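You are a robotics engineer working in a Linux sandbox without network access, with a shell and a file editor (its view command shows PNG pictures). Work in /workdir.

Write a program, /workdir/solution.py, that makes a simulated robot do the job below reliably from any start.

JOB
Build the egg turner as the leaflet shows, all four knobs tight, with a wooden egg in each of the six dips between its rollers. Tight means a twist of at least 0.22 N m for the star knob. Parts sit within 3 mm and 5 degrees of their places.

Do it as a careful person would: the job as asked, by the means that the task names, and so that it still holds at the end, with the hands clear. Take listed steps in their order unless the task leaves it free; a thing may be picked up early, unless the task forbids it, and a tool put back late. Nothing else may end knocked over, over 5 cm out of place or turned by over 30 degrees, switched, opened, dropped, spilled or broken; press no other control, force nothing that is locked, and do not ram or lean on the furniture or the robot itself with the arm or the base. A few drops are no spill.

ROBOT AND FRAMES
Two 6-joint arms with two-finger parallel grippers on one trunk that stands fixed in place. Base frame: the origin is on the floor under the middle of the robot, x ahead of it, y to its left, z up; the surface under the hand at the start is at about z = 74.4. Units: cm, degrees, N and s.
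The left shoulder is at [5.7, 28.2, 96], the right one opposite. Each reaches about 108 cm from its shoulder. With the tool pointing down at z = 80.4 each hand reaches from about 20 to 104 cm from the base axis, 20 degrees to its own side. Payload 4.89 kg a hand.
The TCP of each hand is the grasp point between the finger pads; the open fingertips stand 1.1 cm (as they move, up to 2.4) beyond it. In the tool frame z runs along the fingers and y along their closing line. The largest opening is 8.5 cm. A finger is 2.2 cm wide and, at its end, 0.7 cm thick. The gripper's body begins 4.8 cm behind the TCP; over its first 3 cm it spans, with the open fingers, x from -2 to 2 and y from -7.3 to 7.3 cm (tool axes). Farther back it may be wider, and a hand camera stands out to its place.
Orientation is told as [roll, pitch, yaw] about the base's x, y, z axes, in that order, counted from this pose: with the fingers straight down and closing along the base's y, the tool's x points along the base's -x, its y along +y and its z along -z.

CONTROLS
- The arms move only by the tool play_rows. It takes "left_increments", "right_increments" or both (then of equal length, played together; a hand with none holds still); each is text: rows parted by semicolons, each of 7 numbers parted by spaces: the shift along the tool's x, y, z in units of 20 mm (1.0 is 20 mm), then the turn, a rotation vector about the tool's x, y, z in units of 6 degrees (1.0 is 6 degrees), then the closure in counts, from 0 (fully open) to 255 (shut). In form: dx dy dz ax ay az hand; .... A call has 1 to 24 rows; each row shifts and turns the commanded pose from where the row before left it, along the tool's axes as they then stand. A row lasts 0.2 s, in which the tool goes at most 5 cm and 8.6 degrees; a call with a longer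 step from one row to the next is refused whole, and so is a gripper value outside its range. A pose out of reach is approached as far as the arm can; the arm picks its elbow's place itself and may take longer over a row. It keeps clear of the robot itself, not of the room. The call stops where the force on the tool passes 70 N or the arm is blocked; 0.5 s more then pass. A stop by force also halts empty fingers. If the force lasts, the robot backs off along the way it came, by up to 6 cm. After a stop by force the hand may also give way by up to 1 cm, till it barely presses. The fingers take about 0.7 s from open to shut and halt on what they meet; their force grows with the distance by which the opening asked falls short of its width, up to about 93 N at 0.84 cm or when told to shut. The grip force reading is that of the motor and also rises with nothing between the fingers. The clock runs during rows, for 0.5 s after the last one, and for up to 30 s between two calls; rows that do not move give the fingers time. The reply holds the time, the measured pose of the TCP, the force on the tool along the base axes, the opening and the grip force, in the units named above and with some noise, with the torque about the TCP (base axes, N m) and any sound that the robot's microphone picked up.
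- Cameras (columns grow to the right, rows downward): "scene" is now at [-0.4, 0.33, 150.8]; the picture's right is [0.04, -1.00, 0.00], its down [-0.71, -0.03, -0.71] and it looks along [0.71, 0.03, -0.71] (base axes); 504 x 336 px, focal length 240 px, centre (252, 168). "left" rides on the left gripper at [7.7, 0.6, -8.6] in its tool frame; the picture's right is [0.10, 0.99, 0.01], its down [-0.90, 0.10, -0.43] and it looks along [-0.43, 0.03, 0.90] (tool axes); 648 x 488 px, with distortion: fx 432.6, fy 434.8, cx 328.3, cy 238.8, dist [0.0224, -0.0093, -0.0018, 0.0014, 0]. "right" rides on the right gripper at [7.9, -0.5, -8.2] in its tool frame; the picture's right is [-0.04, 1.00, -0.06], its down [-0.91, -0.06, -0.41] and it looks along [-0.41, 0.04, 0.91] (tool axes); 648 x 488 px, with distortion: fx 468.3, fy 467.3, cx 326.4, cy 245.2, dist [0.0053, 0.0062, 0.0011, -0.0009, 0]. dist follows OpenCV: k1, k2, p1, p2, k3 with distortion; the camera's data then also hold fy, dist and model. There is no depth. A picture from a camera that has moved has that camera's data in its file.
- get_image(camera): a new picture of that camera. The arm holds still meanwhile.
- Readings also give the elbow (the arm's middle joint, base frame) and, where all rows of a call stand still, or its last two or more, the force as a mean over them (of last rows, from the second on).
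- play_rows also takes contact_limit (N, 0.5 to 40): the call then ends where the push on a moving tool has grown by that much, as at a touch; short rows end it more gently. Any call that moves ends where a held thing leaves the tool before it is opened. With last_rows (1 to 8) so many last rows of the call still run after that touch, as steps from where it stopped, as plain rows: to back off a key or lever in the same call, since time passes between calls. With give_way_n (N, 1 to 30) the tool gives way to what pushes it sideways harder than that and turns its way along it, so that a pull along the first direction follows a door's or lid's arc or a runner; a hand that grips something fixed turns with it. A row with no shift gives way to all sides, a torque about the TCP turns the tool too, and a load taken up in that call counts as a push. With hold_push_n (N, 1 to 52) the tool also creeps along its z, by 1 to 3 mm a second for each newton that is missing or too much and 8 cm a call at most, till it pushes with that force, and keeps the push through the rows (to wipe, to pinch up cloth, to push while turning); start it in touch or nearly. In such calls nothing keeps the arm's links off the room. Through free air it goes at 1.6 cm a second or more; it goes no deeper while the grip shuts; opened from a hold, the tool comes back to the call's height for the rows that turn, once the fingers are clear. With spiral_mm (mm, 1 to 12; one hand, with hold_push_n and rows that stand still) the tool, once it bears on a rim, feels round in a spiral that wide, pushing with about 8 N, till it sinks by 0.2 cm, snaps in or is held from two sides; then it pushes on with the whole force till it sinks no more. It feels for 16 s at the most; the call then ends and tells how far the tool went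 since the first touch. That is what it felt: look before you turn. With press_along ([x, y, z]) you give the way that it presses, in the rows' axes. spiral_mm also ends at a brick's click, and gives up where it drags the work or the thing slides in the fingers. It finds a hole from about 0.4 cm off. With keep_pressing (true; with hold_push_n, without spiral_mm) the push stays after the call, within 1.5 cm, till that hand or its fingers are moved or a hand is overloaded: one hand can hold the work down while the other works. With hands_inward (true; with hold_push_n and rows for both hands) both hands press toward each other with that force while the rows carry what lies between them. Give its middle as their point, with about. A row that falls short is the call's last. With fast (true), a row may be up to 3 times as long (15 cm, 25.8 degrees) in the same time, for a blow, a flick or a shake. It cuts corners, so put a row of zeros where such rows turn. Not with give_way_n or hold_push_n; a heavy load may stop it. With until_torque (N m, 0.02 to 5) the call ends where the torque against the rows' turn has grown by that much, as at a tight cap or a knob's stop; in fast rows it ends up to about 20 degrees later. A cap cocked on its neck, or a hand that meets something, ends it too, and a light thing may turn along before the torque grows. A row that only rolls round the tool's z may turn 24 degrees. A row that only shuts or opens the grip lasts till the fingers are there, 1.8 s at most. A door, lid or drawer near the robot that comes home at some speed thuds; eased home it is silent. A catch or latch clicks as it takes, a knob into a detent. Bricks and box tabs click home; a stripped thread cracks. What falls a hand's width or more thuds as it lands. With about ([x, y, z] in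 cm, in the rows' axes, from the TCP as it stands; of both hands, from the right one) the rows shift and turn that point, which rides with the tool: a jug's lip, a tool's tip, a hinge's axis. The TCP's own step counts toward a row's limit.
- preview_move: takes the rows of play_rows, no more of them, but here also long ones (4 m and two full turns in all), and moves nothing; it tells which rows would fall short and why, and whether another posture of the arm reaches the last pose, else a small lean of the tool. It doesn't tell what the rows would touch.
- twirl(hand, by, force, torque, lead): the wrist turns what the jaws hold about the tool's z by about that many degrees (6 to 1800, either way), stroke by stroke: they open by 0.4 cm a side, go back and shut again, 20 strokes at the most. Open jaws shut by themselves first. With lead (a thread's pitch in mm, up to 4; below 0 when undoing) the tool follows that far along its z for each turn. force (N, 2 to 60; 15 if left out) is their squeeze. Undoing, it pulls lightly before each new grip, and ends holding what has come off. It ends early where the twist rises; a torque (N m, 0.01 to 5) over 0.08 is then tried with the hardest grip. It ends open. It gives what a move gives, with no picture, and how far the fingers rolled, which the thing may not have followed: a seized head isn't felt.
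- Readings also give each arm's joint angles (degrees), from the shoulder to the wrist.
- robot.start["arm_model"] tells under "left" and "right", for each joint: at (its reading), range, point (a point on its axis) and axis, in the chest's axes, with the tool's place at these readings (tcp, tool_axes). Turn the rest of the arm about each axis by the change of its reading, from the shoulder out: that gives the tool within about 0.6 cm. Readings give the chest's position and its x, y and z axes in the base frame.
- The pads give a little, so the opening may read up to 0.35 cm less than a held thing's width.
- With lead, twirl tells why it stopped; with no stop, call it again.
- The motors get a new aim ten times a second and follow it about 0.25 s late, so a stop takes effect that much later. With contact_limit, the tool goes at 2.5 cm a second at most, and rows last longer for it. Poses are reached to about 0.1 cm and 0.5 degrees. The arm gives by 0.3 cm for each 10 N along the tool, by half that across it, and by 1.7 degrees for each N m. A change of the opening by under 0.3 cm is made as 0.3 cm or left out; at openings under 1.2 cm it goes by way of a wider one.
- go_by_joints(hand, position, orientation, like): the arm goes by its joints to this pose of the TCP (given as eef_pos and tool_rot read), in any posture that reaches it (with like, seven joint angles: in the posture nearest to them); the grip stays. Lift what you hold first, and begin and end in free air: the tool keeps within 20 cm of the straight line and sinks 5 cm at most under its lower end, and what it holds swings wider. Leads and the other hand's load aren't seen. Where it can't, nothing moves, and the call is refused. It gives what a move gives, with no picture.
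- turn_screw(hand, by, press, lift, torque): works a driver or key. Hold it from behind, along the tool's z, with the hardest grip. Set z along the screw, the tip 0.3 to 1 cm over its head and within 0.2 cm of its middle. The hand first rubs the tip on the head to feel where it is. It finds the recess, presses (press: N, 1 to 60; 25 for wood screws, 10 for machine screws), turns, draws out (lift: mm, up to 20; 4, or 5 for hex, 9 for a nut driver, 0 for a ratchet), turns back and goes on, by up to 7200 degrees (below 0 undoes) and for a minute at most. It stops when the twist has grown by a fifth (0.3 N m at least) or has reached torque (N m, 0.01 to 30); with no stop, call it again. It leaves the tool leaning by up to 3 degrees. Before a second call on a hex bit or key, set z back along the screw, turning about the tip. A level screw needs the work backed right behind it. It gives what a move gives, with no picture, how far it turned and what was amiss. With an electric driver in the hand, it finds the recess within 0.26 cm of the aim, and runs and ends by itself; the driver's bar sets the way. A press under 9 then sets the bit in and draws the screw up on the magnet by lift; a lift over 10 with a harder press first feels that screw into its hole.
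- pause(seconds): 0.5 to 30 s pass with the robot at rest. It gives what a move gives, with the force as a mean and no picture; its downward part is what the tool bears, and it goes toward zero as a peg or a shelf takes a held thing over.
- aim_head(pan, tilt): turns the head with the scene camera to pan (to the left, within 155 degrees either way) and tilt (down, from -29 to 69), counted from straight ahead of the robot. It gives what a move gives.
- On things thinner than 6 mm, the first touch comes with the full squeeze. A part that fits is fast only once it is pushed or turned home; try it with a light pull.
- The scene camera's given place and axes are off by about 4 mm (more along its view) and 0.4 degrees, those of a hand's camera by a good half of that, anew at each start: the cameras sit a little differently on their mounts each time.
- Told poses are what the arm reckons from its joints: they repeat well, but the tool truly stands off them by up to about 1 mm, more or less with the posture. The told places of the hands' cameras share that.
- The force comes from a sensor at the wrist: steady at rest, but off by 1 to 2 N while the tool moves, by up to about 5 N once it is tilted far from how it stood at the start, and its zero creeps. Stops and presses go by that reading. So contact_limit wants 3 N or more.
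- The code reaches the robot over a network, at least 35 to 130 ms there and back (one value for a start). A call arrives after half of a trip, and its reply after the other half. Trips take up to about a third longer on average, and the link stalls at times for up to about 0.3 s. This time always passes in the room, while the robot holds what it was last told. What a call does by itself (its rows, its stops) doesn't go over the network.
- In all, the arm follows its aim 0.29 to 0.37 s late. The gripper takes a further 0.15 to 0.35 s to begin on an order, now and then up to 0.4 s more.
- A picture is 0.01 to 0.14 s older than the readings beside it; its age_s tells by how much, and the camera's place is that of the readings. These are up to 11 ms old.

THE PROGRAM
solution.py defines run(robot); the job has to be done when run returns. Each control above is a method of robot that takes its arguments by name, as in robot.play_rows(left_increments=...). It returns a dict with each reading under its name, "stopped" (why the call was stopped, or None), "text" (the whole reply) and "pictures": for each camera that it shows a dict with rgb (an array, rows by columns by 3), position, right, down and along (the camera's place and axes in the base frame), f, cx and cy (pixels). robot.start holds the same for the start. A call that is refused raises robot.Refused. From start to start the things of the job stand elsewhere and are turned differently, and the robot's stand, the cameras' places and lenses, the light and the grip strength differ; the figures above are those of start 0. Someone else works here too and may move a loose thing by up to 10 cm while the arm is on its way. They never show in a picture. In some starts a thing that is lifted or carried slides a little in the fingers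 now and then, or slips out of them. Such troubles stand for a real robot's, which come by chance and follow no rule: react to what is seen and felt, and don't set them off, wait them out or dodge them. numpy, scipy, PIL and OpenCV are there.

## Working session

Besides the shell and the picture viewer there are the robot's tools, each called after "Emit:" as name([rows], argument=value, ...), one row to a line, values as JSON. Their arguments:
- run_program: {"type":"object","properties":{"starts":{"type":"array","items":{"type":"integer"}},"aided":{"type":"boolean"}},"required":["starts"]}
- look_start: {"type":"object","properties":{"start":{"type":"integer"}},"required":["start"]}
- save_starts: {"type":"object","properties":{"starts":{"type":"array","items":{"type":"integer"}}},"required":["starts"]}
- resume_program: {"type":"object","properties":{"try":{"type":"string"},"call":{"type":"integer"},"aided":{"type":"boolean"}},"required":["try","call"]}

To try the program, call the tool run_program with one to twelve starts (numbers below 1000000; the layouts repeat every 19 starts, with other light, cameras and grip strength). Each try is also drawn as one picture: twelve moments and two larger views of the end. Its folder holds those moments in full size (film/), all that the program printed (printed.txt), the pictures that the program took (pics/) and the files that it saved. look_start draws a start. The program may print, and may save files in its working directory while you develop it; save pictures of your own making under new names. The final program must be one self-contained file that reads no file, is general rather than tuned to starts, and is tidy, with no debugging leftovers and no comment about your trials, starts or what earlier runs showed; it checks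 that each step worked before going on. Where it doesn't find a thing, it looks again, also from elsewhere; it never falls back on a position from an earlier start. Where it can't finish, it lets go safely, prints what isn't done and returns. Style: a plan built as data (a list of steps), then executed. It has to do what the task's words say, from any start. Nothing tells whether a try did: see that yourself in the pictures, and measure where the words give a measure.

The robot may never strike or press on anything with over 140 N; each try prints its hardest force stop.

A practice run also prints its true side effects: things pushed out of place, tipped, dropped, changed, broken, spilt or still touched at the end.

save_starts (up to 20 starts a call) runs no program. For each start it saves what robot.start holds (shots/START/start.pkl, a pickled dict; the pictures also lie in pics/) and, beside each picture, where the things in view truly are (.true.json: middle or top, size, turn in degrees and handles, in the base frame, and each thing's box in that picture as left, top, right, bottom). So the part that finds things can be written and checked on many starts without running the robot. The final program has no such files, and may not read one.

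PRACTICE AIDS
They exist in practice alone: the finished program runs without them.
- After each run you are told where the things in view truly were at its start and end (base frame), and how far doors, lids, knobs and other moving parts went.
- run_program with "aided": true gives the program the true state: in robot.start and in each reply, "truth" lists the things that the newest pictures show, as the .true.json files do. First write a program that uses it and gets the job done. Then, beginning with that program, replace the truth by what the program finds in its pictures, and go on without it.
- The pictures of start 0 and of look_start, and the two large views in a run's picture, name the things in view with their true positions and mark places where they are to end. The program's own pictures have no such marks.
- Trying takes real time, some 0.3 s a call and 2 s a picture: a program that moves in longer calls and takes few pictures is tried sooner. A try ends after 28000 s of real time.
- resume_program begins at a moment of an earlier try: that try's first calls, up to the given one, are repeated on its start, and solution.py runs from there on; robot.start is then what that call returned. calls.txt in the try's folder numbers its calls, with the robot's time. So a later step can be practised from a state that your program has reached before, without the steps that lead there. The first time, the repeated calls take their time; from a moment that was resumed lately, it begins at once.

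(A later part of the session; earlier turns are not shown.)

```bash
cd /workdir && ls && wc -l src/* && cat src/00_head.py src/10_shapes.py src/20_vision.py
```

```text
mk.py
pics
runs
shots
show.py
solution.py
src
start0
sum.sh
tmp
  103 src/00_head.py
  138 src/10_shapes.py
  245 src/20_vision.py
  157 src/30_arm.py
  153 src/40_parts.py
  205 src/50_bench.py
  231 src/60_holds.py
  443 src/70_job.py
   84 src/80_plan.py
 1759 total
"""Build the egg turner from its leaflet and lay a wooden egg in each dip.

The parts are found with the hand cameras, by colour first and then by fitting
edge models. PLAN, at the end of the file, lists the steps in the leaflet's order.
Units are cm, degrees and N; a pose is a 4 x 4 matrix in the base frame.
"""
import itertools
from collections import Counter
from dataclasses import dataclass, field, replace
from functools import cached_property, lru_cache

import cv2
import numpy as np
from scipy.spatial import ConvexHull
from scipy.spatial.transform import Rotation


class Trouble(Exception):
    """A step did not go as it should."""


# ---------------------------------------------------------------- poses

def shift(x=0.0, y=0.0, z=0.0):
    pose = np.eye(4)
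    pose[:3, 3] = x, y, z
    return pose


def turn(roll=0.0, pitch=0.0, yaw=0.0):
    pose = np.eye(4)
    pose[:3, :3] = Rotation.from_euler("xyz", [roll, pitch, yaw], degrees=True).as_matrix()
    return pose


def twist(step):
    """The pose made of a shift and a rotation vector (six numbers)."""
    pose = shift(*step[:3])
    pose[:3, :3] = Rotation.from_rotvec(step[3:6], degrees=True).as_matrix()
    return pose


def rotation_vector(pose):
    return Rotation.from_matrix(pose[:3, :3]).as_rotvec(degrees=True)


def angle_between(a, b):
    return np.linalg.norm(rotation_vector(a @ inv(b)))


def inv(pose):
    return np.linalg.inv(pose)


def carry(pose, points):
    return np.asarray(points, float) @ pose[:3, :3].T + pose[:3, 3]


def place_of(pose):
    return pose[:3, 3].copy()


def yaw_of(pose):
    return np.degrees(np.arctan2(pose[1, 0], pose[0, 0]))


def tilt_of(pose):
    return np.degrees(np.arccos(np.clip(pose[2, 2], -1, 1)))


def levelled(pose):
    return shift(*place_of(pose)) @ turn(yaw=yaw_of(pose))


def scaled(pose, scale):
    return shift(*((scale - 1) * place_of(pose))) @ pose


def raised(pose, by):
    return shift(z=by) @ pose


def at_height(pose, z):
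    return raised(pose, z - pose[2, 3])


def apart(a, b):
    """The level distance between two poses."""
    return np.hypot(*(a[:2, 3] - b[:2, 3]))


def wrap(angle, period=360.0):
    return (angle + period / 2) % period - period / 2


def unit(vectors):
    vectors = np.asarray(vectors, float)
    return vectors / (np.linalg.norm(vectors, axis=-1, keepdims=True) + 1e-12)


DOWN = np.diag([-1.0, 1.0, -1.0, 1.0])  # the tool at roll = pitch = yaw = 0


# ---------------------------------------------------------------- edge models

TABLE, PALE, WHITE, WOOD, BLUE, RED, BLACK, PLAIN, BORE = range(9)  # the tones of surfaces


@dataclass
class Solid:
    """A convex body: its corners, and the planes that bound it."""
    points: np.ndarray
    planes: np.ndarray
    black: bool

    def moved(self, pose, scale):
        return Solid(carry(pose, scale * self.points), self.planes * [1, 1, 1, scale] @ inv(pose), self.black)


def hull(points, black=False):
    points = np.array(points, float)
    return Solid(points, np.unique(ConvexHull(points).equations.round(6), axis=0), black)


@dataclass
class Shape:
    """Points on a thing's edges, and the solids that hide what is behind them.

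    A row of edges holds a point, its tangent, the normals of its two faces, whether
    the edge also shows when both faces are in view, and the first face's tone.
    """
    edges: np.ndarray = field(default_factory=lambda: np.zeros((0, 14)))
    solids: list = field(default_factory=list)

    def __add__(self, other):
        return Shape(np.vstack([self.edges, other.edges]), self.solids + other.solids)

    def moved(self, pose, scale=1.0):
        edges = self.edges.copy()
        edges[:, :3] = carry(pose, scale * edges[:, :3])
        for k in (3, 6, 9):
            edges[:, k:k + 3] = edges[:, k:k + 3] @ pose[:3, :3].T
        return Shape(edges, [solid.moved(pose, scale) for solid in self.solids])

    def bulk(self):
        return Shape(solids=self.solids)

    def corners(self):
        return np.vstack([solid.points for solid in self.solids])

    def near(self, point, radius):
        """The solids within a distance of the point."""
        return Shape(solids=[solid for solid in self.solids if (solid.planes @ [*point, 1]).max() < radius])

    @cached_property
    def planes(self):
        rows = [solid.planes for solid in self.solids]
        return np.vstack(rows), np.cumsum([0] + [len(planes) for planes in rows[:-1]])

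    def distance(self, points):
        """About how far the nearest of the points is from the solids."""
        planes, starts = self.planes
        return np.maximum.reduceat(planes @ np.c_[points, np.ones(len(points))].T, starts).min()

    def seen_from(self, eye):
        """The edges that show from a point. Black edges do not show against a black solid."""
        sight = eye - self.edges[:, :3]
        first = (sight * self.edges[:, 6:9]).sum(1) > 0
        second = (sight * self.edges[:, 9:12]).sum(1) > 0
        edges = self.edges[(first != second) | (first & (self.edges[:, 12] > 0))]
        for solid in self.solids:
            normals, offsets = solid.planes[:, :3], solid.planes[:, 3] + 0.04
            start, end = edges[:, :3] @ normals.T + offsets, normals @ eye + offsets
            cut = start / (start - end + 1e-12)
            behind = -0.2 * solid.black * (edges[:, 13] == BLACK)
            enters = np.where(start > end, cut, -1).max(1).clip(behind)
            leaves = np.where(start < end, cut, 1).min(1).clip(None, 1)
            edges = edges[enters >= leaves]
        return edges


def edge(a, b, first, second, crease, tone, spacing=0.4):
    a, b = np.array(a, float), np.array(b, float)
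    count = max(1, int(np.linalg.norm(b - a) / spacing + 0.37))
    return [[*(a + (b - a) * (k + 0.5) / count), *unit(b - a), *first, *second, crease, tone]
            for k in range(count)]


def block(x0, x1, y0, y1, z0, z1):
    return Shape(solids=[hull(list(itertools.product((x0, x1), (y0, y1), (z0, z1))))])


def prism(outline, low, high, tone, crease=False, top_only=False):
    """The edges of an anticlockwise outline drawn out along z."""
    corners = np.array(outline, float)
    ahead = unit(np.roll(corners, -1, 0) - corners)
    sides = np.c_[ahead[:, 1], -ahead[:, 0], np.zeros(len(ahead))]
    rows = []
    for k, (a, b) in enumerate(zip(corners, np.roll(corners, -1, 0))):
        rows += edge([*a, high], [*b, high], (0, 0, 1), sides[k], crease, tone)
        if not top_only:
            rows += edge([*a, low], [*b, low], sides[k], (0, 0, -1), False, tone)
            if np.cross(sides[k - 1], sides[k])[2] > 0:
                rows += edge([*a, low], [*a, high], sides[k - 1], sides[k], False, tone)
    return Shape(np.array(rows))


def oblong(x, y):
    return [(-x, -y), (x, -y), (x, y), (-x, y)]


def ring(count, phase=0.0):
    angles = (np.arange(count) + phase) * 2 * np.pi / count
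    return np.c_[np.cos(angles), np.sin(angles)]


def lathe(profile, tone, facets=36):
    """A thing turned about z; the profile lists (z, radius) upward."""
    rows, solids = [], []
    spokes, before, after = ring(facets), ring(facets, -0.5), ring(facets, 0.5)
    for (z0, r0), (z1, r1) in zip(profile, profile[1:]):
        out, up = unit([z1 - z0, r0 - r1])
        for spoke, a, b in zip(spokes, before, after):
            rows += edge([*(r0 * spoke), z0], [*(r1 * spoke), z1],
                         [*(out * a), up], [*(out * b), up], False, tone)
        solids.append(hull([[*(r * s), z] for z, r in ((z0, r0), (z1, r1)) for s in ring(12)], tone == BLACK))
    for (z, r), (z1, r1), way in ((profile[0], profile[1], -1), (profile[-1], profile[-2], 1)):
        out, up = unit([abs(z1 - z), way * (r1 - r)])
        for x, y in ring(int(8 + 10 * r)):
            rows.append([r * x, r * y, z, -y, x, 0, 0, 0, way, out * x, out * y, up, False, tone])
    return Shape(np.array(rows), solids)


def bore(x, low, high, radius, tone):
    """The rims of an upright hole; of a deep, dark one only the upper rim shows."""
    rows = []
    for c, s in ring(28):
        rows.append([x + radius * c, radius * s, high, -s, c, 0, 0, 0, 1, -c, -s, 0, tone == BORE, tone])
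        if tone != BORE:
            rows.append([x + radius * c, radius * s, low, -s, c, 0, -c, -s, 0, 0, 0, -1, False, tone])
    return Shape(np.array(rows))


# ---------------------------------------------------------------- pictures

# How each tone looks: measures of colour, counted from the table's, and where each goes from no to yes.
NOT_BLUE = ("warm", -0.34, -0.18)
LOOKS = {
    TABLE: [("red", 0.14, 0.07), ("light", -1.2, -0.8), ("light", 0.4, 0.25), NOT_BLUE],
    PALE: [("light", 0.0, 0.3), ("warm", 0.42, 0.3), ("purple", 0.03, 0.13), NOT_BLUE],
    WHITE: [("light", -0.5, -0.2), ("warm", 0.36, 0.24), ("purple", 0.06, 0.16), NOT_BLUE],
    WOOD: [("warm", 0.2, 0.36), ("red", 0.12, 0.26), ("red", 0.85, 0.7)],
    BLUE: [("warm", -0.18, -0.34)],
    RED: [("red", 0.55, 0.8)],
    BLACK: [("shade", -0.5, -0.8), ("warm", -0.3, -0.15), ("warm", 0.4, 0.25)],
    PLAIN: [],
    BORE: [],
}


def ramp(values, zero, one):
    return np.clip((values - zero) / (one - zero), 0, 1)


def tip_length(opening):
    """How far the fingertips stand beyond the TCP."""
    return np.sqrt(5.7 ** 2 - (opening / 2 - 0.63) ** 2) - 3.3


def finger_solids(opening):
    """Corner points of the fingers and their links, in the tool frame."""
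    half, tip = opening / 2, tip_length(opening)
    pad = [(half - 0.1, tip + 0.1), (half + 0.8, tip + 0.1), (half + 1.8, tip - 1.0),
           (half + 2.0, tip - 4.0), (half - 0.1, tip - 4.0)]
    link = [(half - 0.1, tip - 3.6), (half + 3.4, tip - 3.6), (half + 4.5, -7.0), (0.3, -7.0)]
    return [np.array([(x, side * y, z) for x in (-width, width) for y, z in outline])
            for side in (-1, 1) for outline, width in ((pad, 1.3), (link, 2.1))]


@dataclass
class Camera:
    """What is learnt about a hand's camera: its true seat, and the table's colour in it."""
    seat: np.ndarray = field(default_factory=lambda: np.eye(4))
    table: np.ndarray = None


class View:
    """A picture from a hand's camera."""

    def __init__(self, picture, camera, tool, opening):
        self.camera, self.tool = camera, tool
        self.told = shift(*picture["position"])
        self.told[:3, :3] = np.array([picture[k] for k in ("right", "down", "along")]).T
        self.focal = np.array([picture["f"], picture.get("fy", picture["f"])])
        self.centre = np.array([picture["cx"], picture["cy"]])
        self.distortion = np.array(picture.get("dist", np.zeros(5)))
        self.rgb = cv2.GaussianBlur(np.asarray(picture["rgb"], np.float32), (0, 0), 0.7)
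        self.clear = np.zeros(self.rgb.shape[:2], np.float32)
        self.clear[3:-3, 3:-3] = 1
        self.cover(carry(tool, points) for points in finger_solids(opening))

    @property
    def pose(self):
        return self.told @ self.camera.seat

    def pixels(self, points):
        """The pixels of points that are given in the camera's frame."""
        depth = np.maximum(points[..., 2], 0.3)
        x, y = (np.clip(points[..., k] / depth, -9, 9) for k in (0, 1))
        k1, k2, p1, p2, k3 = self.distortion
        r2 = np.minimum(x * x + y * y, 1.5)
        gain = 1 + r2 * (k1 + r2 * (k2 + r2 * k3)) + 2 * (p1 * y + p2 * x)
        return np.stack([x * gain + p2 * r2, y * gain + p1 * r2], -1) * self.focal + self.centre

    def project(self, points):
        return self.pixels(carry(inv(self.pose), points))

    def cover(self, solids):
        """Leave out the pixels behind these convex sets of points."""
        for points in solids:
            hull = cv2.convexHull(self.project(points).round().astype(np.int32))
            cv2.fillConvexPoly(self.clear, hull, 0)
            cv2.polylines(self.clear, [hull], True, 0, 9)

    def likeness(self, colours, tone):
        """How much each of the colours looks like the tone, from 0 to 1."""
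        logs = np.log(colours + 8) - self.camera.table
        red, blue, light = logs[..., 0] - logs[..., 1], logs[..., 2] - logs[..., 1], logs[..., 1]
        measures = dict(red=red, light=light, warm=red - blue, purple=red + blue,
                        shade=light - 1.5 * np.clip(red + blue, 0, 0.25))
        return np.prod([ramp(measures[name], *limits) for name, *limits in LOOKS[tone]], 0)


def table_colour(views):
    """The logarithm of the table's colour; the table is the greenest large thing in view."""
    logs = np.log(np.vstack([view.rgb[view.clear > 0][::11] for view in views]) + 8)
    hues = logs - logs[:, 1:2]
    green = -hues[:, ::2].max(1)
    chosen = green > np.quantile(green, 0.85)
    for _ in range(3):
        chosen = np.linalg.norm(hues - np.median(hues[chosen], 0), axis=1) < 0.07
    return np.median(logs[chosen], 0)


def sample(image, pixels):
    pixels = pixels.astype(np.float32)
    return cv2.remap(image, pixels[..., 0], pixels[..., 1], cv2.INTER_LINEAR,
                     borderMode=cv2.BORDER_REPLICATE)


def match_edges(view, shape, to_camera, span):
    """Look for the shape's edges within span pixels of where they should show.

    Gives the model's points, their normals in the picture, the pixels found, and
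    how sure each of them is.
    """
    edges = shape.seen_from(inv(to_camera)[:3, 3])
    points, tones = edges[:, :3], edges[:, 13]
    at = view.pixels(carry(to_camera, points))
    keep = carry(to_camera, points)[:, 2] > 1
    if keep.any():
        keep &= sample(view.clear, at[None])[0] > 0.99
    if not keep.any():
        return np.zeros((0, 3)), np.zeros((0, 2)), np.zeros((0, 2)), np.zeros(0)
    edges, points, tones, at = edges[keep], points[keep], tones[keep], at[keep]
    along = unit(view.pixels(carry(to_camera, points + 0.02 * edges[:, 3:6])) - at)
    normal = along[:, ::-1] * [1, -1]
    outward = edges[:, 9:12] + edges[:, 6:9] * (edges[:, 12:13] == 0)
    normal *= np.sign(((view.pixels(carry(to_camera, points + 0.02 * outward)) - at) * normal).sum(1))[:, None]

    steps = np.arange(-span - 3, span + 3.1, 0.5)
    line = at[:, None] + steps[None, :, None] * normal[:, None]
    colour = sum(sample(view.rgb, line + k * along[:, None]) for k in (-1, 0, 1)) / 3
    like = np.zeros(line.shape[:2])
    for tone in np.unique(tones):
        like[tones == tone] = view.likeness(colour[tones == tone], tone)
    change = colour[:, 8:-4] - colour[:, 4:-8]
    grey = change.mean(2)
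    slope = np.sqrt(grey ** 2 + 4 * ((change - grey[..., None]) ** 2).mean(2))
    inside, outside = like[:, :-12], like[:, 12:]
    fitting = inside * (1 - 0.75 * outside)
    fitting[tones == PLAIN] = 1
    fitting[tones == BORE] = grey[tones == BORE] < 0
    fitting[tones == PALE] *= grey[tones == PALE] < 0
    peak = np.zeros(slope.shape, bool)
    peak[:, 1:-1] = (slope[:, 1:-1] >= slope[:, :-2]) & (slope[:, 1:-1] > slope[:, 2:])
    strength = peak * fitting * slope / (colour[:, 6:-6].mean(2) + 25)
    best = (strength * np.exp(-0.7 * (steps[6:-6] / span) ** 2)).argmax(1).clip(1, slope.shape[1] - 2)
    rows = np.arange(len(best))
    before, top, after = (slope[rows, best + k] for k in (-1, 0, 1))
    between = np.clip(0.25 * (before - after) / (before - 2 * top + after - 1e-6), -0.5, 0.5)
    found = at + (steps[6:-6][best] + between)[:, None] * normal
    return points, normal, found, ramp(strength[rows, best], 0.015, 0.06)


@dataclass
class Fit:
    pose: np.ndarray
    axes: np.ndarray
    support: float   # the share of the edges in view that were found in place
    count: int       # how many were in view
    scale: float
    seat: np.ndarray


def fit_shape(shape, pose, views, slack, spans=(12, 6, 3, 2), axes=None):
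    """Move the shape until its edges lie on those in the views.

    slack tells how far each unknown may be off (0 holds it): the shift and the turn in the
    given axes or else the shape's own, then its scale, then the shift and turn of the camera's seat.
    """
    axes = pose if axes is None else axes
    within = inv(axes) @ pose
    slack = np.r_[slack, np.zeros(13 - len(slack))]
    free = np.flatnonzero(slack)
    unknowns = np.zeros(13)

    def to_cameras(x):
        thing = axes @ twist(x[:6]) @ within @ np.diag([1 + x[6]] * 3 + [1])
        seat = twist(x[7:])
        return [inv(view.pose @ seat) @ thing for view in views]

    def misses(x):
        return np.concatenate([((view.pixels(carry(to_camera, points)) - found) * normal).sum(1)
                               for view, to_camera, (points, normal, found, _)
                               in zip(views, to_cameras(x), matches)])

    for span in spans:
        matches = [match_edges(view, shape, to_camera, span)
                   for view, to_camera in zip(views, to_cameras(unknowns))]
        sure = np.concatenate([match[3] for match in matches])
        for width in (0.7, 0.4, 0.25):
            miss = misses(unknowns)
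            slopes = np.array([misses(unknowns + 1e-4 * np.eye(13)[k]) - miss for k in free]) / 1e-4
            weighted = slopes * sure / (1 + (miss / (width * span + 0.2)) ** 2) ** 2
            prior = 1 / slack[free] ** 2
            unknowns[free] -= np.linalg.solve(weighted @ slopes.T + np.diag(prior),
                                              weighted @ miss + prior * unknowns[free])
    support = (sure * ramp(np.abs(misses(unknowns)), spans[-1] + 0.5, spans[-1] / 2)).sum() / max(len(sure), 1)
    axes = axes @ twist(unknowns[:6])
    return Fit(axes @ within, axes, support, len(sure), 1 + unknowns[6], twist(unknowns[7:]))


# ---------------------------------------------------------------- maps of the table

CELL = 0.25
MAP = np.stack(np.meshgrid(np.arange(48, 128, CELL), np.arange(-66, 82, CELL), indexing="ij"), -1)


def map_layers(views, tone, z):
    """For each view: a tone on the level plane at height z, and where that plane is seen."""
    points = np.dstack([MAP, np.full(MAP.shape[:2], z)])
    for view in views:
        pixels = view.project(points)
        seen = sample(view.clear, pixels) > 0.5
        values = np.zeros(seen.shape, np.float32)
        values[seen] = view.likeness(sample(view.rgb, pixels)[seen], tone)
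        yield np.array([values, seen])


def stencil(outline, yaw):
    corners = carry(turn(yaw=yaw), np.c_[outline, np.zeros(len(outline))])[:, 1::-1] / CELL
    half = int(np.linalg.norm(corners, axis=1).max()) + 2
    image = np.zeros((2 * half + 1,) * 2, np.uint8)
    cv2.fillPoly(image, [((corners + half) * 16).round().astype(np.int32)], 1, shift=4)
    return image.astype(np.float32) / image.sum()


def likely_poses(kind, views, z):
    """The level poses at height z where the views show the kind's colours, the best first."""
    layers = {}
    for tone, height, _, _ in kind.patches:
        if (tone, height) not in layers:
            values, seen = sum(map_layers(views, tone, z + height))
            layers[tone, height] = values / (seen + 0.05)
    best, yaws = np.full(MAP.shape[:2], -9.0), np.zeros(MAP.shape[:2])
    for yaw in kind.yaws:
        score = sum(weight * cv2.filter2D(layers[tone, height], -1, stencil(outline, yaw))
                    for tone, height, weight, outline in kind.patches)
        yaws[score > best] = yaw
        best = np.maximum(best, score)
    while best.max() > 0.2:
        cell = np.unravel_index(best.argmax(), best.shape)
        pose = shift(*MAP[cell], z) @ turn(yaw=yaws[cell])
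        best[(np.abs((MAP - MAP[cell]) @ pose[:2, :2]) < kind.room).all(-1)] = -9
        yield pose
```

```bash
cd /workdir && cat src/30_arm.py src/40_parts.py
```

```text
# ---------------------------------------------------------------- arms

WIDE_OPEN = 8.52
STRETCH = 81.0       # how far the wrist may get from the shoulder's axis
SPIN = 173.0         # how far the last joint may turn either way


def stance(x, y, z, lean=0.0, yaw=0.0):
    """A pose of the tool, pointing down or leaning ahead."""
    return shift(x, y, z) @ turn(0, -lean, yaw) @ DOWN


def backed(tool, by):
    """The tool's pose, drawn back as steeply upward as the pads allow."""
    return shift(*(by * unit([0, 0, 1] - tool[2, 1] * tool[:3, 1]))) @ tool


class Link:
    """The calls to the robot, and its last readings."""

    def __init__(self, robot):
        self.robot, self.reply = robot, robot.start

    def call(self, control, **arguments):
        try:
            self.reply = getattr(self.robot, control)(**arguments)
        except self.robot.Refused as refusal:
            raise Trouble(f"{control} was refused: {refusal}") from refusal
        return self.reply


class Arm:
    """One arm with its gripper and camera. It keeps count of the commanded pose."""

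    def __init__(self, link, name):
        self.link, self.name = link, name
        self.side = 1 if name == "left" else -1
        self.camera = Camera()
        self.aim = self.pose
        self.asked = WIDE_OPEN
        self.hold = None
        self.rest = stance(49, 41 * self.side, 104, 46, -46 * self.side)  # out of the way, facing the board
        model = link.robot.start["arm_model"][name]
        points, axes = np.array(model["point"]), np.array(model["axis"])
        self.shoulder = points[0] + link.reply["chest position"]
        self.side_step = abs((points[5] - points[0]) @ axes[1])
        self.wrist_step = abs((points[6] - points[5]) @ axes[5])
        self.tool_length = abs((model["tcp"] - points[5]) @ axes[6])

    def reading(self, what):
        return self.link.reply[f"{self.name}_{what}"]

    @property
    def pose(self):
        return shift(*self.reading("eef_pos")) @ turn(*self.reading("tool_rot")) @ DOWN

    @property
    def opening(self):
        return self.reading("grip_width")

    def wrist(self, pose):
        return pose[:3, 3] - self.tool_length * pose[:3, 2]

    def posture(self, pose):
        """For a tool pose: the arm's stretch, and its heading and the wrist's pitch, cant and spin."""
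        wrist = self.wrist(pose) - self.shoulder
        sideways = np.arcsin(min(1, self.side_step / np.hypot(*wrist[:2])))
        heading = np.arctan2(wrist[1], wrist[0]) + self.side * sideways
        plane = np.array([[np.cos(heading), np.sin(heading), 0], [0, 0, 1]])
        x, y, z = (plane @ pose[:3, :3]).T
        ahead = np.array([-z[1], z[0]]) / np.hypot(*z)
        stretch = np.hypot(*(plane @ wrist - self.wrist_step * ahead))
        cant = np.arctan2(pose[:2, 2] @ [-np.sin(heading), np.cos(heading)], np.hypot(*z))
        return stretch, np.degrees([heading, np.arctan2(z[0], -z[1]), cant, np.arctan2(-y @ ahead, -x @ ahead)])

    def reaches(self, pose):
        stretch, (_, pitch, cant, spin) = self.posture(pose)
        return 25 < stretch < STRETCH and -80 < pitch < 115 and abs(cant) < 66 and abs(spin) < SPIN

    def within_reach(self, pose):
        """The pose, drawn level toward the shoulder as far as it has to be."""
        inward = unit((self.shoulder - self.wrist(pose)) * [1, 1, 0])
        while self.posture(pose)[0] > STRETCH + 0.35:
            pose = shift(*(0.1 * inward)) @ pose
        return pose

    def line(self, start, end, step):
        """Poses from start to end, a row apart, along which the wrist's joints turn evenly."""
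        first, last = (np.r_[place_of(pose), self.posture(pose)[1]] for pose in (start, end))
        count = int(np.linalg.norm(place_of(end - start)) / step) + 1
        while True:
            poses = [self.within_reach(shift(x, y, z) @ turn(cant, -pitch, heading) @ turn(yaw=spin) @ DOWN)
                     for x, y, z, heading, pitch, cant, spin in np.linspace(first, last, count + 1)]
            longest = max(max(np.linalg.norm(place_of(a - b)) / 4.8, angle_between(a, b) / 8.3)
                          for a, b in zip(poses, poses[1:]))
            if longest <= 1:
                return poses[1:]
            count = int(count * longest) + 1

    def path(self, waypoints, step):
        poses = [self.aim]
        for waypoint in waypoints:
            if len(poses) == 1 or not np.allclose(waypoint, poses[-1], atol=1e-3):
                poses += self.line(poses[-1], self.within_reach(waypoint), step)
        return poses[1:]

    def rows(self, poses):
        closure = int(round(np.clip((WIDE_OPEN - self.asked) * 30, 0, 255)))
        steps = [inv(a) @ b for a, b in zip([self.aim] + poses, poses)]
        return "; ".join(" ".join(f"{v:.5f}" for v in (*place_of(step) / 2, *rotation_vector(step) / 6))
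                         + f" {closure}" for step in steps)

    def play(self, poses, **options):
        """Play the poses as rows; tells why they were stopped, if they were."""
        for first in range(0, len(poses), 24):
            batch = poses[first:first + 24]
            stopped = self.link.call("play_rows", **{f"{self.name}_increments": self.rows(batch)}, **options)["stopped"]
            self.aim = self.pose if stopped else batch[-1]
            if self.hold and ("left the tool" in (stopped or "") or self.opening < self.asked + 0.12):
                lost, self.hold = self.hold, None
                raise Trouble(f"the {lost.kind.name} slipped out of the fingers")
            if stopped:
                return stopped
        return None

    def go(self, *waypoints, step=4.0):
        """Move through free air, and bring the count of the commanded pose in line with the readings."""
        stopped = self.play(self.path(waypoints, step))
        if stopped:
            raise Trouble(f"the {self.name} arm was stopped: {stopped}")
        off = np.r_[place_of(self.aim - self.pose), rotation_vector(self.aim @ inv(self.pose))]
        play = np.repeat([0.06, 0.28], 3)
        excess = twist(np.clip(off, -play, play) - off)
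        self.aim = self.aim.copy()
        self.aim[:3, 3] += excess[:3, 3]
        self.aim[:3, :3] = excess[:3, :3] @ self.aim[:3, :3]

    def feel(self, target, force, step):
        """Move until a touch; tells whether there was one."""
        return bool(self.play(self.path([target], step), contact_limit=force))

    def load(self):
        """The upward force and the torque about the vertical, as means of several readings at rest."""
        loads = []
        for _ in range(3):
            self.link.call("pause", seconds=0.5)
            loads.append((self.reading("mean force")[2], self.reading("ft_torque")[2]))
        return np.mean(loads, 0)

    def grip(self, opening):
        self.asked = opening
        self.play([self.aim])
        return self.opening

    def look(self):
        picture = self.link.robot.get_image(camera=self.name)["pictures"][self.name]
        return View(picture, self.camera, self.pose, self.opening)
# ---------------------------------------------------------------- the kit, at scale 1

# In the board's frame the origin is under its middle, x runs along the rails and y toward the posts.
BOARD_TOP, RAIL_TOP, STRIP_TOP, STUD_TOP, POST_TOP = 1.8, 5.4, 6.5, 7.3, 7.45
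STUD_X, PLAIN_ROW, POST_ROW, BAR_ROW = 13.5, -9.7, 6.9, 9.4
NOTCHES = (-9.3, -3.1, 3.1, 9.3)
AXLE_HEIGHT, ROLLER_ROW, WAIST, WHEEL = 4.7, -1.4, 3.5, 10.8


def board_shape():
    shape = prism(oblong(16, 11.4), 0, BOARD_TOP, PALE, crease=True, top_only=True)
    shape += block(-16, 16, -11.4, 11.4, 0, BOARD_TOP)
    for x, y in itertools.product((-STUD_X, STUD_X), (PLAIN_ROW, POST_ROW)):
        shape += lathe([(BOARD_TOP, 0.297), (STUD_TOP, 0.297)], PLAIN).moved(shift(x, y))
    fork = [(1.38, BOARD_TOP), (1.38, POST_TOP), (0.9, POST_TOP), (0.7, POST_TOP - 0.25), (0.7, 6.0)]
    post = prism(fork + [(-x, z) for x, z in fork[::-1]], -0.58, 0.58, PLAIN)
    for x0, x1, top in ((-1.38, 1.38, 6.0), (-1.38, -0.7, POST_TOP), (0.7, 1.38, POST_TOP)):
        post += block(x0, x1, BOARD_TOP, top, -0.58, 0.58)
    for x in (-6.2, 6.2):
        shape += post.moved(shift(x, BAR_ROW) @ turn(90, 0, 90))
    return shape


def rail_shape():
    notch = [(0.78, 3.58), (0.58, 3.33), (0.58, 2.4), (-0.58, 2.4), (-0.58, 3.33), (-0.78, 3.58)]
    outline = [(-14.8, 3.58), (-14.8, 0.04), (14.8, 0.04), (14.8, 3.58)]
    outline += [(at + x, z) for at in NOTCHES[::-1] for x, z in notch]
    shape = prism(outline, -0.895, 0.895, WOOD).moved(turn(roll=90)) + block(-14.8, 14.8, -0.9, 0.9, 0, 2.4)
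    for x0, x1 in zip((-15.45, *NOTCHES), (*NOTCHES, 15.45)):
        shape += block(x0 + 0.65, x1 - 0.65, -0.9, 0.9, 0, 3.52)
    return sum((bore(x, 0.1, 3.5, 0.372, BORE) for x in (-STUD_X, STUD_X)), shape)


def strip_shape():
    shape = prism(oblong(14.81, 0.895), 0.05, 1.07, BLUE) + block(0.42 - STUD_X, STUD_X - 0.42, -0.86, 0.86, 0.05, 1.07)
    for half in (turn(), turn(yaw=180)):
        shape += (block(-14.77, 14.77, 0.42, 0.86, 0.05, 1.07) + block(STUD_X + 0.42, 14.77, -0.86, 0.86, 0.05, 1.07)
                  + bore(STUD_X, 0.25, 0.92, 0.388, BLUE)).moved(half)
    return shape


def bar_shape():
    quarter = [(8.05, -0.585), (8.05, -1.08), (8.8, -1.08), (8.8, -0.585), (11.49, -0.585)]
    half = [(-x, y) for x, y in quarter[::-1]] + quarter
    return (prism(half + [(-x, -y) for x, y in half], 0.04, 1.17, RED)
            + block(-11.49, 11.49, -0.585, 0.585, 0.04, 1.17)
            + block(8.05, 8.8, -1.08, 1.08, 0.04, 1.17) + block(-8.8, -8.05, -1.08, 1.08, 0.04, 1.17)
            + lathe([(1.2, 0.6), (1.8, 0.8), (2.5, 0.82), (3.1, 0.62)], PLAIN))


def roller_shape():
    body = [(-7, 2.22), (-WAIST, 1.63), (0, 2.22), (WAIST, 1.63), (7, 2.22)]
    return (lathe([(-9.2, 0.49), (-7, 0.49)], PLAIN) + lathe(body, PLAIN) + lathe([(7, 0.49), (10, 0.49)], PLAIN)
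            + lathe([(10, 1.59), (11.56, 1.59)], BLACK)).moved(turn(pitch=90))


def knob_shape():
    star = ring(36) * np.tile([1.508, 1.408, 1.268, 1.228, 1.268, 1.408], 6)[:, None]
    return (prism(star, 1.25, 2.3, BLACK) + lathe([(1.25, 1.27), (2.3, 1.27)], BLACK).bulk()
            + lathe([(0, 0.9), (0.7, 0.9)], BLACK) + lathe([(0.7, 0.7), (1.25, 0.7)], BLACK).bulk())


def egg_shape():
    angles = np.radians(np.linspace(-80, 80, 21))
    profile = zip(2.64 * np.sin(angles), 1.97 * np.cos(angles) * (1 - 0.106 * np.sin(angles)))
    return lathe(list(profile), PLAIN).moved(turn(pitch=90))


def slab_shape(x, y, height):
    return prism(oblong(x, y), 0, height, WOOD) + block(-x, x, -y, y, 0, height)


def patch(tone, height, outline, margin, weight=1.0):
    """A tone that fills an outline but not the margin round it."""
    outline = np.array(outline, float)
    middle = outline.mean(0)
    growth = 1 + margin / np.abs(outline - middle).max(0)
    share = 1 / (growth.prod() - 1)
    return [(tone, height, weight * (1 + share), outline),
            (tone, height, -weight * (1 + share), middle + (outline - middle) * growth)]


@dataclass(eq=False)
class Kind:
    """A kind of thing. Its x axis is its long one."""
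    name: str
    number: int      # how many the kit has
    shape: Shape
    rest: float      # the height of its origin over the table
    patches: list    # its colours seen from above: tone, height, weight, outline
    yaws: range      # the turns at which to look for these
    room: tuple      # how far apart two finds have to be, along and across
    tries: list      # the poses, counted from a find, at which to begin a fit
    slack: tuple     # how unsure its pose is before a fit
    falls: list = ()  # the poses, counted from its usual one, in which a fall may leave it
    play: float = 0.0  # how far it can slide lengthwise in its seat

    @property
    def rolls(self):
        return self.rest > 0

    @property
    def size(self):
        return np.abs(self.shape.corners()).max()

    def steadied(self, pose):
        """The same pose; for a round thing, rolled until its y axis is level."""
        return pose @ turn(roll=-np.degrees(np.arctan2(pose[2, 1], pose[2, 2]))) if self.rolls else pose


def make_kit(scale):
    """The kinds by name, at the size that they have here."""
    flat = (1, 1, 0.02, 0, 0, 3)
    both_ways = [turn(), turn(yaw=180)]
    lengthwise = [shift(x) for x in (0, -1, 1, -2.2, 2.2)]
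    body = np.array(oblong(7, 1.9)) - [WHEEL, 0]

    def slab(x, y, height):
        return patch(TABLE, height, oblong(x, y), 1.2, -0.7) + patch(WOOD, height, oblong(x, y), 1.2, 0.6)

    def sides(y, z, roll):
        return [shift(0, side * y, z) @ turn(roll=side * roll) for side in (-1, 1)]

    kinds = [
        Kind("board", 1, board_shape(), 0.0, patch(PALE, BOARD_TOP, oblong(16, 11.4), 2.0),
             range(0, 180, 4), (17, 13), both_ways, flat),
        Kind("roller", 4, roller_shape(), 2.6, patch(BLACK, 0.0, oblong(1.0, 1.6), 1.2, 0.8)
             + [(WOOD, 0.5, 0.15, body), (TABLE, 0.5, -0.4, body)], range(0, 360, 6), (3, 3.5),
             [turn(yaw=yaw) @ shift(-WHEEL) for yaw in sorted(range(-32, 33, 4), key=abs)], (1, 1, 0.3, 0, 1, 5),
             play=0.4),
        Kind("egg", 6, egg_shape(), 2.4, patch(WHITE, 0.0, ring(16) * [2.6, 1.95], 1.0),
             range(0, 180, 15), (3.4, 3.0), both_ways, (1, 1, 0.4, 0, 5, 20),
             [turn(pitch=pitch) for pitch in (-60, 60)], play=0.6),
        Kind("rail", 2, rail_shape(), 0.0, patch(WOOD, 2.2, oblong(14.8, 1.1), 2.0),
             range(0, 180, 2), (24, 2.1), lengthwise, flat, sides(1.8, 0.9, 90) + [shift(z=3.6) @ turn(roll=180)]),
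        Kind("bar", 1, bar_shape(), 0.0, patch(RED, 0.7, oblong(11.5, 0.7), 1.2),
             range(0, 180, 2), (20, 3), lengthwise, flat, sides(0.45, 1.28, 100), play=1.3),
        Kind("strip", 2, strip_shape(), 0.0, patch(BLUE, 0.7, oblong(14.8, 0.9), 1.2),
             range(0, 180, 2), (24, 1.4), lengthwise, flat, sides(0.55, 0.9, 90)[:1]),
        Kind("knob", 4, knob_shape(), 0.0, patch(BLACK, 1.8, 1.4 * ring(16), 1.2),
             range(1), (1.7, 1.7), [turn(yaw=yaw) for yaw in (0, 20, 40)], (1, 1, 0.02, 0, 0, 20),
             [turn(yaw=yaw) @ shift(-1.4, 0, 1.32) @ turn(pitch=90) @ turn(yaw=30) for yaw in range(0, 360, 60)]
             + [shift(z=2.3) @ turn(roll=180)]),
        Kind("tray", 1, slab_shape(18.45, 3.16, 1.35), 0.0, slab(18.3, 3.1, 1.3),
             range(0, 180, 2), (20, 5), lengthwise, flat),
        Kind("rack", 1, slab_shape(12.2, 8.16, 1.14), 0.0, slab(12.2, 8.2, 1.5),
             range(0, 180, 3), (14, 10), lengthwise, flat),
    ]
    for kind in kinds:
        kind.shape, kind.rest = kind.shape.moved(np.eye(4), scale), scale * kind.rest
        kind.patches = [(tone, scale * z, weight, scale * outline) for tone, z, weight, outline in kind.patches]
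        kind.tries, kind.falls = ([scaled(pose, scale) for pose in poses] for poses in (kind.tries, kind.falls))
    return {kind.name: kind for kind in kinds}
```

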